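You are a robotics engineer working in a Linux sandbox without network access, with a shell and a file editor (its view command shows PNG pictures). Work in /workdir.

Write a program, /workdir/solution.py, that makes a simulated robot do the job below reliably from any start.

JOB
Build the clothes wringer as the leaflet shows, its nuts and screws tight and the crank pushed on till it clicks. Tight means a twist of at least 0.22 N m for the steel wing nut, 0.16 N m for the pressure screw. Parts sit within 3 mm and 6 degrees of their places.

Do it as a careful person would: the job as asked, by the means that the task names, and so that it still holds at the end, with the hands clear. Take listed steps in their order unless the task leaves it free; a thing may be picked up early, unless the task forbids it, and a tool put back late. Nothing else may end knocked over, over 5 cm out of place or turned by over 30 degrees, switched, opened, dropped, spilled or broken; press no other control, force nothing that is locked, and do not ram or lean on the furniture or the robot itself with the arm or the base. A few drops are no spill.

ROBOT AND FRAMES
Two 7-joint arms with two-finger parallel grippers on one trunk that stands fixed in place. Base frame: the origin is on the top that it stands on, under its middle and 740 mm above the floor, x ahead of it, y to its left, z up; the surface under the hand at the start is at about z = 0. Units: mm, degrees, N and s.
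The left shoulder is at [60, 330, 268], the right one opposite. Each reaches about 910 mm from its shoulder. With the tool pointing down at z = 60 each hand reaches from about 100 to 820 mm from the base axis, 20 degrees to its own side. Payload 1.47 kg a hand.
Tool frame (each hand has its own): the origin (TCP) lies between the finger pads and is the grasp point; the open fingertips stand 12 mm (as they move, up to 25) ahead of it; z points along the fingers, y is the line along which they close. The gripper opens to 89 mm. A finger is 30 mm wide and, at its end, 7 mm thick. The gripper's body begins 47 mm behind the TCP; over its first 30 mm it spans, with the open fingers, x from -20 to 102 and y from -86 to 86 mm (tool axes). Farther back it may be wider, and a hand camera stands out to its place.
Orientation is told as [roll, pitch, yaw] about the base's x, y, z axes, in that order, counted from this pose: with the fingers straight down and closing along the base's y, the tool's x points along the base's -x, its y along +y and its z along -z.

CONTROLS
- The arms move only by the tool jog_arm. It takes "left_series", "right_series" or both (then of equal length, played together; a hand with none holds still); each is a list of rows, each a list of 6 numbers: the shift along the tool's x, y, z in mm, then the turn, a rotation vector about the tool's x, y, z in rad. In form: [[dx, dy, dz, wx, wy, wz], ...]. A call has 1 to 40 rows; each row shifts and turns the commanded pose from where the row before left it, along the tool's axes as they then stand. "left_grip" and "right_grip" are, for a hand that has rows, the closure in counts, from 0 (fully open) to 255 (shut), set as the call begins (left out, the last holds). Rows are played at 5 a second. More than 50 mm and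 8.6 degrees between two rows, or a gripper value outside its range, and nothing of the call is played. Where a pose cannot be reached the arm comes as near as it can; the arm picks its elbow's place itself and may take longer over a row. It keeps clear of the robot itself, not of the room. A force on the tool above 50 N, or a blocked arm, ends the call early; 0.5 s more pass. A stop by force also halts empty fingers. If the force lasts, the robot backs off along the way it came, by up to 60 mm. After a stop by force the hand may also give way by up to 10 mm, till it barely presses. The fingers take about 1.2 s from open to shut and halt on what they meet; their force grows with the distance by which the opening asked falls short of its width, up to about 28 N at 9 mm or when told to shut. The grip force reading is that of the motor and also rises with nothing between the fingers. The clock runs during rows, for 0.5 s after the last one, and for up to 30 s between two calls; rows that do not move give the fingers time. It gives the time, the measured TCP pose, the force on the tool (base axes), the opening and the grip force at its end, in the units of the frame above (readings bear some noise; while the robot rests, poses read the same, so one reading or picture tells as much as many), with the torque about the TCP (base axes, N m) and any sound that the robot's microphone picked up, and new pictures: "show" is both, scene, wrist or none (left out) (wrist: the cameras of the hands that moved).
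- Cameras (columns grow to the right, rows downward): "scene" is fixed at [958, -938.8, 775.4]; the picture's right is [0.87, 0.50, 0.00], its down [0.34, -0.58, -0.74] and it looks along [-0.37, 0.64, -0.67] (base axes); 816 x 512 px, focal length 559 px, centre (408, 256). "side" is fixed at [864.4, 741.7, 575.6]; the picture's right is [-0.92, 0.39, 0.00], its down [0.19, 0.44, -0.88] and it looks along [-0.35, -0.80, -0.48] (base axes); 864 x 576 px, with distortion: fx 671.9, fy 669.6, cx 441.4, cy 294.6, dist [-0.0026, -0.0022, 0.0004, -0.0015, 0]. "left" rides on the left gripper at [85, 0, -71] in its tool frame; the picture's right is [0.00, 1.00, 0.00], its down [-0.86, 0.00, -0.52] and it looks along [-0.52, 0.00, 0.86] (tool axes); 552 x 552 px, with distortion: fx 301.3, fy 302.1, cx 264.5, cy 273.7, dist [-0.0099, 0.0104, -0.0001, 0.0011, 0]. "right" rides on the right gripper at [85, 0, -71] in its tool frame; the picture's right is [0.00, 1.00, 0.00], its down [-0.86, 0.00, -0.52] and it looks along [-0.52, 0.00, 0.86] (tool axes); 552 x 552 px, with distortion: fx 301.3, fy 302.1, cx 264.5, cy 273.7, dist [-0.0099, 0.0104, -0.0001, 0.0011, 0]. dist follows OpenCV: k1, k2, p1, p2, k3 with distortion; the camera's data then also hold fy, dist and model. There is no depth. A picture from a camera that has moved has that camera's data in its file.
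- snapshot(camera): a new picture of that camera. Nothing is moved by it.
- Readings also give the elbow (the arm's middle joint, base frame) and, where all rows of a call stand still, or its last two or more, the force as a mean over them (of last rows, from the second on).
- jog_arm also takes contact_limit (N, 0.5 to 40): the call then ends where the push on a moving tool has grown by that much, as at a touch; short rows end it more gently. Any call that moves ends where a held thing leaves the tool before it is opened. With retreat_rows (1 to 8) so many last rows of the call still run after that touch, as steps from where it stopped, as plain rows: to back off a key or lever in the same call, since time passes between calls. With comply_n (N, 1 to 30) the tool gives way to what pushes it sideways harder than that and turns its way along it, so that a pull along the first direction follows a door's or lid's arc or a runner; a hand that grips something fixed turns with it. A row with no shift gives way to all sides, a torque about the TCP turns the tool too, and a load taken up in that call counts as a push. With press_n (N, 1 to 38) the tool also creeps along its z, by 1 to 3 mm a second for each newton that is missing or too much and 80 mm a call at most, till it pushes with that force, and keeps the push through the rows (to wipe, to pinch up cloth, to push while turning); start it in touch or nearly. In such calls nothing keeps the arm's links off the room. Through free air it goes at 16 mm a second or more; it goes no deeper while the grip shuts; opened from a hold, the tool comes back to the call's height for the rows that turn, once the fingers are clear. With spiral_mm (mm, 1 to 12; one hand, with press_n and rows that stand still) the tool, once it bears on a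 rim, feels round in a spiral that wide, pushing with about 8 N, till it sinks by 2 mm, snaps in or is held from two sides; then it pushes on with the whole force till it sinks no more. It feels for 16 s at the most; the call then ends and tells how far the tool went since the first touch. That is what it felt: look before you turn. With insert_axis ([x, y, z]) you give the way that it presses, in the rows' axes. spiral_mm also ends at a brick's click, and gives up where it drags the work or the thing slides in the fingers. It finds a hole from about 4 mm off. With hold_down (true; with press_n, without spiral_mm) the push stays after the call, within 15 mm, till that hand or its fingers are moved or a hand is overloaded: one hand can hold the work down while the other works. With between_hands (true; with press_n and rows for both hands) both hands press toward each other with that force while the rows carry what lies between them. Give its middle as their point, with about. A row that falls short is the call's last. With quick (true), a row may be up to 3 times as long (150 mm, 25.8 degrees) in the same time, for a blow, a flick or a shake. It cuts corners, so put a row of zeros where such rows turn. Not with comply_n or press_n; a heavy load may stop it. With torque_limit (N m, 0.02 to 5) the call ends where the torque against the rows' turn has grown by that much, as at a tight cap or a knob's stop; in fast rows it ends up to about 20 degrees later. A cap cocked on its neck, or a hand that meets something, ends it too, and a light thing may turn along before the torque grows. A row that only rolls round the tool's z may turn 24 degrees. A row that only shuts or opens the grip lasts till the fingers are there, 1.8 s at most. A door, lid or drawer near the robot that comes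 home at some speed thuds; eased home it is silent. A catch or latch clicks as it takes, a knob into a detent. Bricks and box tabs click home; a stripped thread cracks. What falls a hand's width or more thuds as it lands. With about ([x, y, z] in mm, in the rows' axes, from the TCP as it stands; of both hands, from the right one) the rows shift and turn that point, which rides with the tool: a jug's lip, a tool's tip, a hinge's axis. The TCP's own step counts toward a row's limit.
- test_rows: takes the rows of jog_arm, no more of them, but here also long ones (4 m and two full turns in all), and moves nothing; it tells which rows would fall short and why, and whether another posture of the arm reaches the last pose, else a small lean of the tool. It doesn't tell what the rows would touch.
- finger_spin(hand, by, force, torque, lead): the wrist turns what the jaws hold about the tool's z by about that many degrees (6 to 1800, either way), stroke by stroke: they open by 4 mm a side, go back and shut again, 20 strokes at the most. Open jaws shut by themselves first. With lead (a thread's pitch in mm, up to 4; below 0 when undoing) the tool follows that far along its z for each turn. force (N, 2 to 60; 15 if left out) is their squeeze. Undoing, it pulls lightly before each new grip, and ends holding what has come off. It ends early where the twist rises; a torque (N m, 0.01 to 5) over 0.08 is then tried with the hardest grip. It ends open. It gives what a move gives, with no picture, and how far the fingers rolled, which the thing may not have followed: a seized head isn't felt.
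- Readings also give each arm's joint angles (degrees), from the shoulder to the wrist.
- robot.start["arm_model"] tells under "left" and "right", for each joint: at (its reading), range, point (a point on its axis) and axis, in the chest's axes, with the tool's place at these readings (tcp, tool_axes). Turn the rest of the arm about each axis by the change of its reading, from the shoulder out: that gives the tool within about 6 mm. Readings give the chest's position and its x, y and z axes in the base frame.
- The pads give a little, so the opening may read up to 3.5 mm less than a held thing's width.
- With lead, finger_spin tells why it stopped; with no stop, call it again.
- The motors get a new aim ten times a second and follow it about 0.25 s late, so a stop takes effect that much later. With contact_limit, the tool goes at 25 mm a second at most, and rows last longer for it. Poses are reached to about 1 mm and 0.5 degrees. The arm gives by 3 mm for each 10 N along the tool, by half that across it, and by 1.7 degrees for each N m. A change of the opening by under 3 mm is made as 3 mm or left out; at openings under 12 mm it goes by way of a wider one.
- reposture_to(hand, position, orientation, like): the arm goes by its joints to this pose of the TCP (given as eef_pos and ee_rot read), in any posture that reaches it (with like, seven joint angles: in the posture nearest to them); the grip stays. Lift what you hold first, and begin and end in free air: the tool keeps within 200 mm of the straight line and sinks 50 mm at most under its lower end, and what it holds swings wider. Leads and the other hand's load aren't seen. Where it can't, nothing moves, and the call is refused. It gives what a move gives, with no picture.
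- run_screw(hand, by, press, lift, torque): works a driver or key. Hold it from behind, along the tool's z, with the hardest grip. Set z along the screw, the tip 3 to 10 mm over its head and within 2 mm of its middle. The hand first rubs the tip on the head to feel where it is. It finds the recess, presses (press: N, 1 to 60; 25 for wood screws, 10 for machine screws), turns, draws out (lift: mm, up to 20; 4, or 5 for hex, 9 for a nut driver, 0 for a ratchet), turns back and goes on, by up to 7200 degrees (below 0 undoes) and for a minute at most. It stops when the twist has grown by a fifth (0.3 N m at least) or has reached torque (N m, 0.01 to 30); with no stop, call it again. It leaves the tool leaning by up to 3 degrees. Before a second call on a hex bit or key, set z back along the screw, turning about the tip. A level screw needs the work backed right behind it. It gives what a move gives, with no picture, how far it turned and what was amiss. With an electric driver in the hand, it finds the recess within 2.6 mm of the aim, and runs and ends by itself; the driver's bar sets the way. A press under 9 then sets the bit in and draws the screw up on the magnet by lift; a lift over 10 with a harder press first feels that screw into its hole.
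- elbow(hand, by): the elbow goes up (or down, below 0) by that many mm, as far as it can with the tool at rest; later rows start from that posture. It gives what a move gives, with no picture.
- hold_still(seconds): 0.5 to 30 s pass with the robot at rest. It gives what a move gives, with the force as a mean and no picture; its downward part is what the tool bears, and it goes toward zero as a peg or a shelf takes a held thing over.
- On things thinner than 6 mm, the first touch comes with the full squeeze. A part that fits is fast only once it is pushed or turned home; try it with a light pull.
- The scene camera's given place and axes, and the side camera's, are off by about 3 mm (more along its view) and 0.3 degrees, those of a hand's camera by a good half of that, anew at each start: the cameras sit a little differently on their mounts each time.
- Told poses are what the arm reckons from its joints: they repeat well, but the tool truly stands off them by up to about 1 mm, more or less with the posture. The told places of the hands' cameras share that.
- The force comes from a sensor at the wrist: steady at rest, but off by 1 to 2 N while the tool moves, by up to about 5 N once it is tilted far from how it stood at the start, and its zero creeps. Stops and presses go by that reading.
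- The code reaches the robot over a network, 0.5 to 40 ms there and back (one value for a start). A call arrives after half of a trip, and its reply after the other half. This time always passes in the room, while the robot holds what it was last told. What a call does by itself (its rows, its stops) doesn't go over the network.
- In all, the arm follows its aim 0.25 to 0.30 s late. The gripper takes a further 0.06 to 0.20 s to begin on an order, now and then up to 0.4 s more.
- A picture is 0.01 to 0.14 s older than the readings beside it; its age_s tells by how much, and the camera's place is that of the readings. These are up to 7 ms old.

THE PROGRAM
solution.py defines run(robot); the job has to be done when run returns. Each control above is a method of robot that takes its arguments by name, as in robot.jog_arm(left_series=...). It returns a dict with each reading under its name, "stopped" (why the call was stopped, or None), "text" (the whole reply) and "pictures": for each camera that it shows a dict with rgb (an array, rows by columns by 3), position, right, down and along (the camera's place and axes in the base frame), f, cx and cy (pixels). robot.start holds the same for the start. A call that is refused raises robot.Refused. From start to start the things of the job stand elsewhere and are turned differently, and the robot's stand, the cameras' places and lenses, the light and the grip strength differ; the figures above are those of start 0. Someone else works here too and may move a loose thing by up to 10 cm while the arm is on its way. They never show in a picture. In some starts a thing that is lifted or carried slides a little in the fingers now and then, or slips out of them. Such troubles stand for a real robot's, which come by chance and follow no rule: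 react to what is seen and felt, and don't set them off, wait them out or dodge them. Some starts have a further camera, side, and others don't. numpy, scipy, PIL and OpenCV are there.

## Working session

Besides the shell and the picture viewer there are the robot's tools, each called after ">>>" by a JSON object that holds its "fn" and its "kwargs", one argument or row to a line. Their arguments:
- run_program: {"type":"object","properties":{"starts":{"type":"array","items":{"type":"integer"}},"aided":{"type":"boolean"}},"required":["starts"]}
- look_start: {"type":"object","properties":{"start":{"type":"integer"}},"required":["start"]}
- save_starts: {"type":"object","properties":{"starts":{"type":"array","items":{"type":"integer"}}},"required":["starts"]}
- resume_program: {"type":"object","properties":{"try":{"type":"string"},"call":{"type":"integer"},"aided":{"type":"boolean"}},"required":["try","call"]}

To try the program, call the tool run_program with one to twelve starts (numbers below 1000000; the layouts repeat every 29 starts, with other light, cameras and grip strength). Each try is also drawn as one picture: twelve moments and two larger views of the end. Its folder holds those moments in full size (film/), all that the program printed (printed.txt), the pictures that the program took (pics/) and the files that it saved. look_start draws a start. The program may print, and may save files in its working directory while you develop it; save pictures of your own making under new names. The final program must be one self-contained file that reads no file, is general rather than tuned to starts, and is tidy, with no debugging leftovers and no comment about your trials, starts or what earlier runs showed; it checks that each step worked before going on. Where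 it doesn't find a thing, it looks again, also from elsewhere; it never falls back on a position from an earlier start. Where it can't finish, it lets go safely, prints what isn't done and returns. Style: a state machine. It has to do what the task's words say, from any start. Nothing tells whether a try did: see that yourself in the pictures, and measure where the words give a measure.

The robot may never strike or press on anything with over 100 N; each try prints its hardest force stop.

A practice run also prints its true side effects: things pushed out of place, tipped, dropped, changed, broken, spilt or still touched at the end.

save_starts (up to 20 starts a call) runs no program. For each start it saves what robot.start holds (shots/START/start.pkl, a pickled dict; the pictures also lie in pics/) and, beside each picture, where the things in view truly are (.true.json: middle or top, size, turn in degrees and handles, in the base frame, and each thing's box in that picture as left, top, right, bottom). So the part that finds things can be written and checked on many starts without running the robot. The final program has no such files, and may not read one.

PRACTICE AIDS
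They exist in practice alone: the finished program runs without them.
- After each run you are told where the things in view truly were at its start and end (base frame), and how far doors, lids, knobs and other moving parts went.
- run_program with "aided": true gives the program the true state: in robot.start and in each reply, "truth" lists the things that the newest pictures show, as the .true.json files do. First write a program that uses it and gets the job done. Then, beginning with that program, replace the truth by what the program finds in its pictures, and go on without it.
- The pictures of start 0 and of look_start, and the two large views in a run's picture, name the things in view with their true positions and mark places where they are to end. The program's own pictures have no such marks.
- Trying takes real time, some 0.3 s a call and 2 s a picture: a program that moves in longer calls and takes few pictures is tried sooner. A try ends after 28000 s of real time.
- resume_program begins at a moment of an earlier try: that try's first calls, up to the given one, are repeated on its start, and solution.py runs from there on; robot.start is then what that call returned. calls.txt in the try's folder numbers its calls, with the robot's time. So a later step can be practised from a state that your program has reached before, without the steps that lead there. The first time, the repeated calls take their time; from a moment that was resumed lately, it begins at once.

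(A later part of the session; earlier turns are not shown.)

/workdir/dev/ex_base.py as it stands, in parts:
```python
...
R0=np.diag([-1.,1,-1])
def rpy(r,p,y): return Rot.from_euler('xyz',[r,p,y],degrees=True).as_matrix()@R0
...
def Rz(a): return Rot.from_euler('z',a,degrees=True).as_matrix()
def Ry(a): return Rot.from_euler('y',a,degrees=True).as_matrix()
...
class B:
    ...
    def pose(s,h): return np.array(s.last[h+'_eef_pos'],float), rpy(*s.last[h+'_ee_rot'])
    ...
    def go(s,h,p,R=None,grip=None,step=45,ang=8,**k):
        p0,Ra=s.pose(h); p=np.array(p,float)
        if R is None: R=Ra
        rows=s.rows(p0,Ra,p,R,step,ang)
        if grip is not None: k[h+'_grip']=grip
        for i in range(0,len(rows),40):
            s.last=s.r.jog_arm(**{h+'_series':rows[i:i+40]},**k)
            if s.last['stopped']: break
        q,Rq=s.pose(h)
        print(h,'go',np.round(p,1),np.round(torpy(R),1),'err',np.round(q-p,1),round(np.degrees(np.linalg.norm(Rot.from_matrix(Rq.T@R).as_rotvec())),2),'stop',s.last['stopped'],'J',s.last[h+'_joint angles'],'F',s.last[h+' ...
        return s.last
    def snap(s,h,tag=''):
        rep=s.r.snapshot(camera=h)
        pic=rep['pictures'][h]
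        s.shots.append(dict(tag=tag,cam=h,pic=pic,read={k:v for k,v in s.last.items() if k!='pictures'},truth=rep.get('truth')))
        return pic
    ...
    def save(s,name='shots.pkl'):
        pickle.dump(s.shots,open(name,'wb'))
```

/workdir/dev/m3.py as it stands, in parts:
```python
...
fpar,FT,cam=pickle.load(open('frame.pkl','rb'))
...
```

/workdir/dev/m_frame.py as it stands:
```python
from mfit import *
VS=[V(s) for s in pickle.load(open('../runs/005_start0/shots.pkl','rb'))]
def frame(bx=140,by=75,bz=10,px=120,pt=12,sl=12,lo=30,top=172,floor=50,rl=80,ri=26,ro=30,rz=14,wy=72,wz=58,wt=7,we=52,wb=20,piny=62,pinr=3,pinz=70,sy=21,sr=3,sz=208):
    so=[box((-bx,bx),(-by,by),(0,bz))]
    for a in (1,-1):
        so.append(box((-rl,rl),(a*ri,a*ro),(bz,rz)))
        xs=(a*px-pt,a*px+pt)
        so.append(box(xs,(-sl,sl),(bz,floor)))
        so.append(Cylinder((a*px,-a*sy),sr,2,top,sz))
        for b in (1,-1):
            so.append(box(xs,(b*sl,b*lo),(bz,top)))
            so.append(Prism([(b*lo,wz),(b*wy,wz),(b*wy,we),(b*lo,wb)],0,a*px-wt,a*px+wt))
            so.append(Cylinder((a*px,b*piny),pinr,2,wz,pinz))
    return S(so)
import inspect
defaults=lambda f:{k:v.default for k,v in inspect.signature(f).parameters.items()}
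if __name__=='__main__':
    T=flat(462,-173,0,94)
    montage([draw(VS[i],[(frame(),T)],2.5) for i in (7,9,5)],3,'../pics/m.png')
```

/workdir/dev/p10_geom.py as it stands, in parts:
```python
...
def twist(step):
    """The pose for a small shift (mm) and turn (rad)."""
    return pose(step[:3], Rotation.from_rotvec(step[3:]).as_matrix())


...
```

View /workdir/pics/m.png

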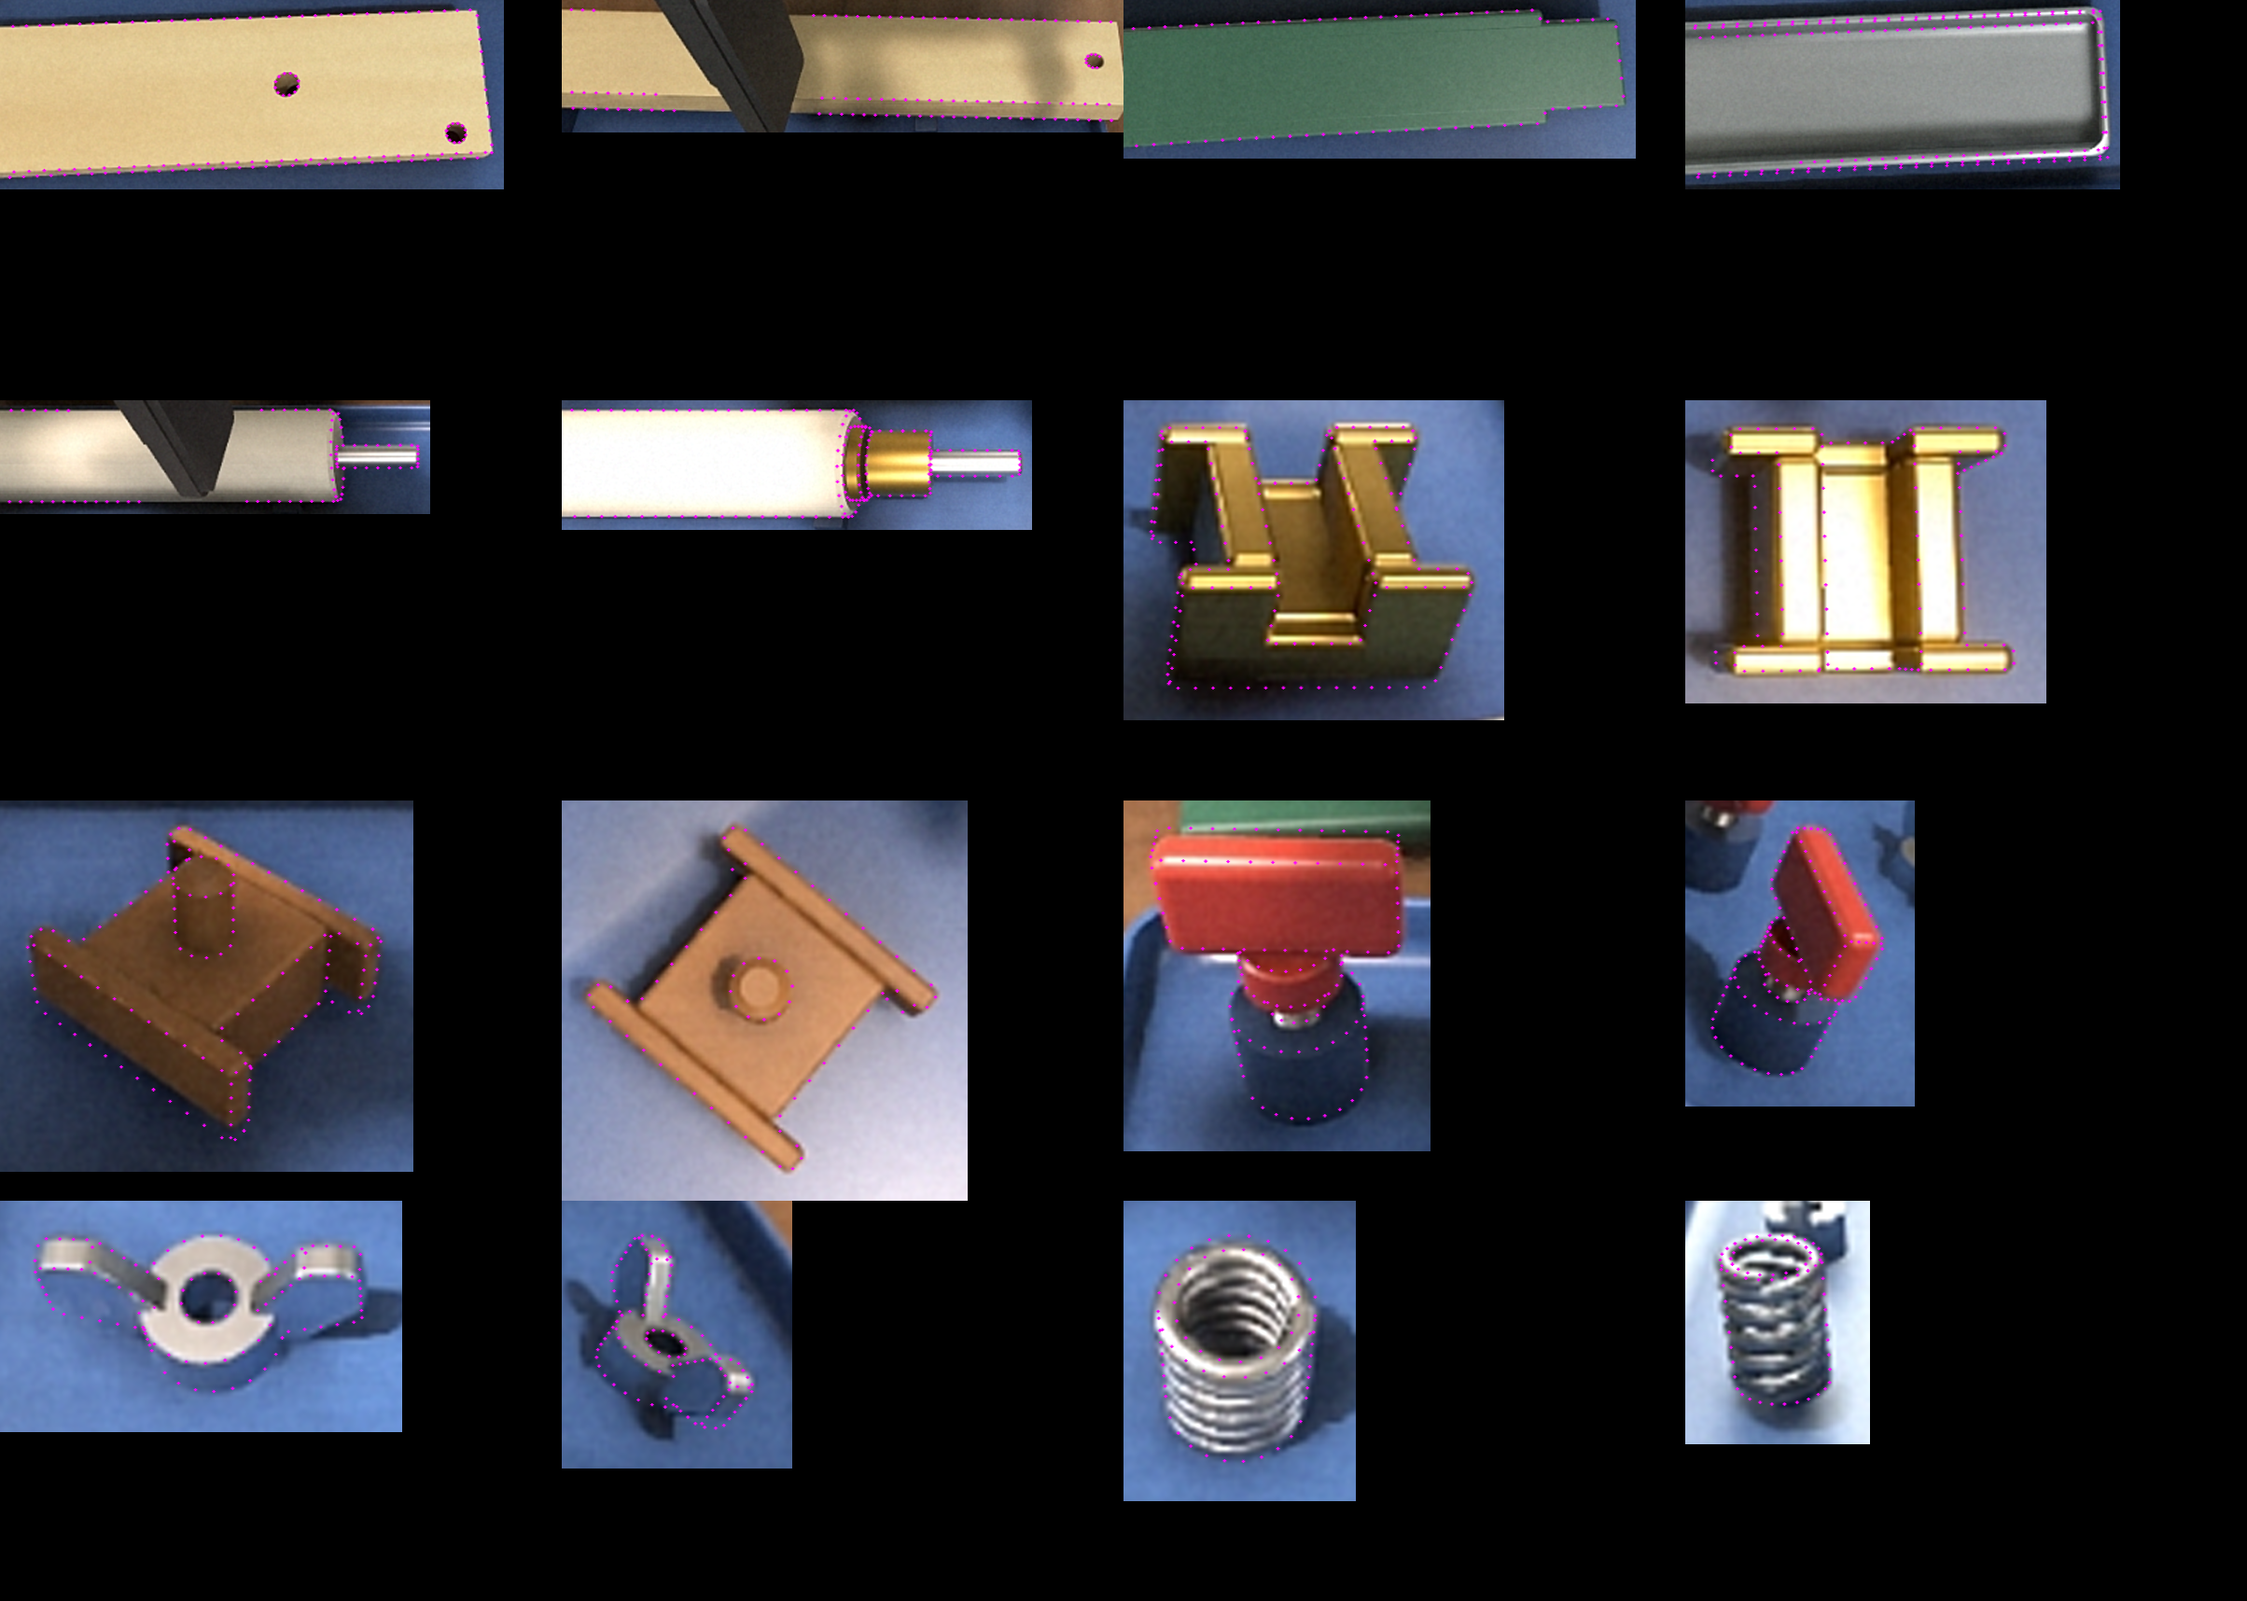

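```bash
cd /workdir; cat > dev/ex1.py <<'E'
def run(robot):
    b=B(robot); h='right'
    pc,Rc=b.pose(h)
    def mv(p,R,extra=0,tag=''):
        nonlocal pc,Rc
        rows=b.rows(pc,Rc,np.array(p,float),R)+[[0]*6]*extra
        b.last=robot.jog_arm(right_series=rows); pc=np.array(p,float);Rc=R
        b.snap(h,tag); b.shots[-1]['cmd']=(pc,Rc)
    R=rpy(0,0,90)
    mv([470,-500,300],R)
    mv([540,-500,110],R,2); mv(pc,R)
    for i in range(7): mv(pc+[0.3,0,0],R,tag='+0.3x')
    for i in range(5): mv(pc+[-0.3,0,0],R,tag='-0.3x')
    for i in range(4): mv(pc+[0,0.3,0],R,tag='+0.3y')
    for i in range(4): mv(pc,Rz(.15)@Rc,tag='+.15yaw')
    b.save()
E
cat dev/ex_base.py dev/ex1.py > solution.py
```

```text
(no output)
```

>>> {"fn": "run_program", "kwargs": {
  "starts": [0],
  "aided": true
}}

```text
start 0: the program ran to its end; ended at 22 s after 46 calls; force stops 0; side effects: none; picture: runs/008_start0/film.png
truly, at the start (base frame, mm): wringer frame middle [462.0, -173.0, 104.0], turned 94.0 degrees; drip pan middle [535.0, 45.0, 14.0], turned -178.0 degrees; plain roller middle [525.0, -376.0, 24.0], turned 90.0 degrees; crank roller middle [525.0, -448.0, 24.0], turned 90.0 degrees; brass bearing middle [640.0, -515.0, 14.0], turned 90.0 degrees; saddle block middle [508.0, -512.0, 18.0], turned -130.0 degrees; coil spring middle [605.0, -167.0, 16.0], turned 88.0 degrees; feed board middle [553.0, -598.0, 21.0], turned 12.0 degrees; brass bearing middle [565.0, -515.0, 14.0], turned 90.0 degrees; saddle block middle [387.0, -511.0, 18.0], turned 114.0 degrees; coil spring middle [665.0, -169.0, 16.0], turned 88.0 degrees; feed board middle [569.0, 269.0, 22.0], turned 178.0 degrees; pressure bar middle [532.0, 114.0, 20.0], turned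 -178.0 degrees; top beam middle [530.0, 183.0, 22.0], turned -178.0 degrees; steel wing nut middle [661.0, -281.0, 14.0], turned 88.0 degrees; pressure screw middle [603.0, -279.0, 29.0], turned 88.0 degrees
truly, at the end (base frame, mm): wringer frame middle [462.0, -173.0, 104.0], turned 94.0 degrees; drip pan middle [535.0, 45.0, 14.0], turned -178.0 degrees; plain roller middle [525.0, -376.0, 24.0], turned 90.0 degrees; crank roller middle [525.0, -448.0, 24.0], turned 90.0 degrees; brass bearing middle [640.0, -515.0, 14.0], turned 90.0 degrees; saddle block middle [508.0, -512.0, 18.0], turned -130.0 degrees; coil spring middle [605.0, -167.0, 16.0], turned 88.0 degrees; feed board middle [553.0, -598.0, 21.0], turned 12.0 degrees; brass bearing middle [565.0, -515.0, 14.0], turned 90.0 degrees; saddle block middle [387.0, -511.0, 18.0], turned 114.0 degrees; coil spring middle [665.0, -169.0, 16.0], turned 88.0 degrees; feed board middle [569.0, 269.0, 22.0], turned 178.0 degrees; pressure bar middle [532.0, 114.0, 20.0], turned -178.0 degrees; top beam middle [530.0, 183.0, 22.0], turned -178.0 degrees; steel wing nut middle [661.0, -281.0, 14.0], turned 88.0 degrees; pressure screw middle [603.0, -279.0, 29.0], turned 88.0 degrees
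```

```bash
cd /workdir/dev; cat > m4.py <<'E'
from m3 import *
import glob
SS=pickle.load(open(sorted(glob.glob('../runs/*/shots.pkl'))[-1],'rb'))[1:]
v0=V(SS[1]); v0.T=v0.T0@twist(cam['right'])
g0=cv2.cvtColor(v0.rgb,cv2.COLOR_RGB2GRAY)
pts=cv2.goodFeaturesToTrack(g0[:320],150,.03,6)
for s in SS:
    g=cv2.cvtColor(s['pic']['rgb'],cv2.COLOR_RGB2GRAY); q,st,_=cv2.calcOpticalFlowPyrLK(g0,g,pts,None,winSize=(13,13))
    A,_=cv2.estimateAffinePartial2D(pts,q,ransacReprojThreshold=.6); d=np.median((q-pts)[:,0],0)
    v=V(s)
    print(s['tag'],'cmd',np.round(s['cmd'][0]-SS[1]['cmd'][0],1),'read',np.round(np.array(s['read']['right_eef_pos'])-SS[1]['read']['right_eef_pos'],1),s['read']['right_ee_rot'],'campos',np.round(v.T0[:3,3]-v0.T0[:3,3],1),'img mm',np.round(d*175/301,2),'rot',round(np.degrees(np.arctan2(A[1,0],A[0,0])),2))
E
python3 m4.py
```

```text
 cmd [0. 0. 0.] read [ 0.1  0.  -0.2] [0.1, 0.1, 89.9] campos [ 0.   0.  -0.2] img mm [-0.06  0.03] rot -0.03
 cmd [0. 0. 0.] read [0. 0. 0.] [0.1, 0.1, 89.9] campos [0. 0. 0.] img mm [0. 0.] rot 0.0
+0.3x cmd [0.3 0.  0. ] read [0.1 0.  0. ] [0.1, 0.1, 89.9] campos [ 0.   0.  -0.1] img mm [-0.06  0.01] rot -0.03
+0.3x cmd [0.6 0.  0. ] read [0.1 0.  0. ] [0.1, 0.1, 89.9] campos [ 0.   0.  -0.1] img mm [-0.02  0.01] rot -0.01
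+0.3x cmd [0.9 0.  0. ] read [1.  0.3 0. ] [0.1, 0.1, 89.9] campos [1.  0.6 0. ] img mm [ 0.79 -0.48] rot -0.05
+0.3x cmd [1.2 0.  0. ] read [0.9 0.3 0. ] [0.1, 0.1, 89.9] campos [1.  0.6 0. ] img mm [ 0.78 -0.47] rot -0.07
+0.3x cmd [1.5 0.  0. ] read [ 1.4 -0.8  0. ] [0.1, 0.1, 89.9] campos [ 1.3 -0.3 -0.4] img mm [1.37 0.46] rot -0.0
+0.3x cmd [1.8 0.  0. ] read [ 2.5  0.2 -0.3] [0.1, 0.1, 89.9] campos [ 2.3  0.4 -0.1] img mm [ 2.23 -0.14] rot 0.01
+0.3x cmd [2.1 0.  0. ] read [ 2.5  0.  -0.2] [0.1, 0.1, 89.9] campos [ 2.2  0.3 -0.1] img mm [ 2.27 -0.01] rot 0.04
-0.3x cmd [1.8 0.  0. ] read [ 2.5  0.  -0.2] [0.1, 0.1, 89.9] campos [ 2.2  0.3 -0.1] img mm [ 2.26 -0.03] rot 0.04
-0.3x cmd [1.5 0.  0. ] read [ 2.5  0.1 -0.2] [0.1, 0.1, 89.9] campos [ 2.2  0.3 -0.1] img mm [ 2.24 -0.03] rot -0.01
-0.3x cmd [1.2 0.  0. ] read [ 1.3 -0.6 -0.4] [0.1, 0.1, 89.9] campos [ 1.3 -0.5 -0.2] img mm [1.37 0.58] rot -0.02
-0.3x cmd [0.9 0.  0. ] read [ 1.3 -0.5 -0.5] [0.1, 0.1, 89.9] campos [ 1.4 -0.4 -0.2] img mm [1.4  0.45] rot 0.01
-0.3x cmd [0.6 0.  0. ] read [1.  0.1 0.9] [0.1, 0.1, 89.9] campos [0.8 0.6 0.7] img mm [ 0.89 -0.72] rot -0.0
+0.3y cmd [0.6 0.3 0. ] read [1.  0.1 0.9] [0.1, 0.1, 89.9] campos [0.9 0.6 0.6] img mm [ 0.96 -0.69] rot 0.02
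+0.3y cmd [0.6 0.6 0. ] read [1.  0.1 0.9] [0.1, 0.1, 89.9] campos [0.9 0.6 0.7] img mm [ 0.94 -0.73] rot 0.02
+0.3y cmd [0.6 0.9 0. ] read [1.  0.1 0.9] [0.1, 0.1, 89.9] campos [0.9 0.6 0.7] img mm [ 0.96 -0.69] rot 0.02
+0.3y cmd [0.6 1.2 0. ] read [0.2 1.5 0.8] [0.1, 0.1, 89.9] campos [0.4 1.5 0.6] img mm [ 0.34 -1.64] rot -0.02
+.15yaw cmd [0.6 1.2 0. ] read [0.2 1.4 0.8] [0.1, 0.1, 89.9] campos [0.4 1.4 0.6] img mm [ 0.37 -1.53] rot 0.01
+.15yaw cmd [0.6 1.2 0. ] read [0.2 1.4 0.7] [0.1, 0.1, 90.4] campos [1.2 1.3 0.4] img mm [ 0.34 -1.76] rot 0.46
+.15yaw cmd [0.6 1.2 0. ] read [0.2 1.4 0.7] [0.1, 0.1, 90.4] campos [1.2 1.3 0.4] img mm [ 0.32 -1.78] rot 0.47
+.15yaw cmd [0.6 1.2 0. ] read [0.2 1.4 0.7] [0.1, 0.1, 90.4] campos [1.2 1.3 0.4] img mm [ 0.34 -1.78] rot 0.47
```

```bash
cd /workdir/dev; cat > ex2.py <<'E'
def run(robot):
    b=B(robot)
    tr={}
    for t in robot.start['truth']: tr.setdefault(t['name'],[]).append(t)
    F=np.array(tr['wringer frame'][0]['centre'])*[1,1,0]
    def vp(t,d,yaw,tilt):
        R=Rz(yaw)@Ry(31.0-tilt)@R0
        cam=np.array(t,float)-d*(R@np.array([-0.515,0,0.857])); return cam-R@np.array([85,0,-71.]),R
    def both(L,Rr):
        a=b.rows(*b.pose('left'),*L); c=b.rows(*b.pose('right'),*Rr); n=max(len(a),len(c))+2
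        b.last=robot.jog_arm(left_series=a+[[0]*6]*(n-len(a)),right_series=c+[[0]*6]*(n-len(c)))
    def v(h,P,tag):
        b.go(h,*P); b.last=robot.jog_arm(**{h+'_series':[[0]*6]}); b.snap(h,tag)
    both((np.array([480,120,350.]),rpy(0,0,90)),(np.array([480,-450,350.]),rpy(0,0,90)))
    both((np.array([500,120,340.]),rpy(0,9,180)),(np.array([500,-450,340.]),rpy(0,9,180)))
    b.snap('left','over'); b.snap('right','over')
    v('left',vp([490,F[1]+330,20],330,180,20),'trayL')
    v('right',vp([490,F[1]-330,20],330,180,20),'trayR')
    b.go('left',[450,F[1]+450,330])
    b.go('right',[500,F[1]-200,330])
    v('right',(np.array([560,F[1],260]),rpy(0,15,180)),'trayS')
    v('right',(np.array([F[0],F[1],290]),rpy(0,0,180)),'c180')
    v('right',(np.array([F[0],F[1],290]),rpy(0,0,100)),'c100')
    b.go('right',[F[0],F[1],290],rpy(0,0,180))
    v('right',(np.array([F[0],F[1],290]),rpy(0,0,275)),'c275')
    b.shots[0]['truth0']=robot.start['truth']
    b.save()
E
sed -i "s/^        print(h,'go'/        if s.last['stopped'] or np.abs(q-p).max()>3: print(h,'go'/" ex_base.py; cat ex_base.py ex2.py > ../solution.py
```

```text
(no output)
```

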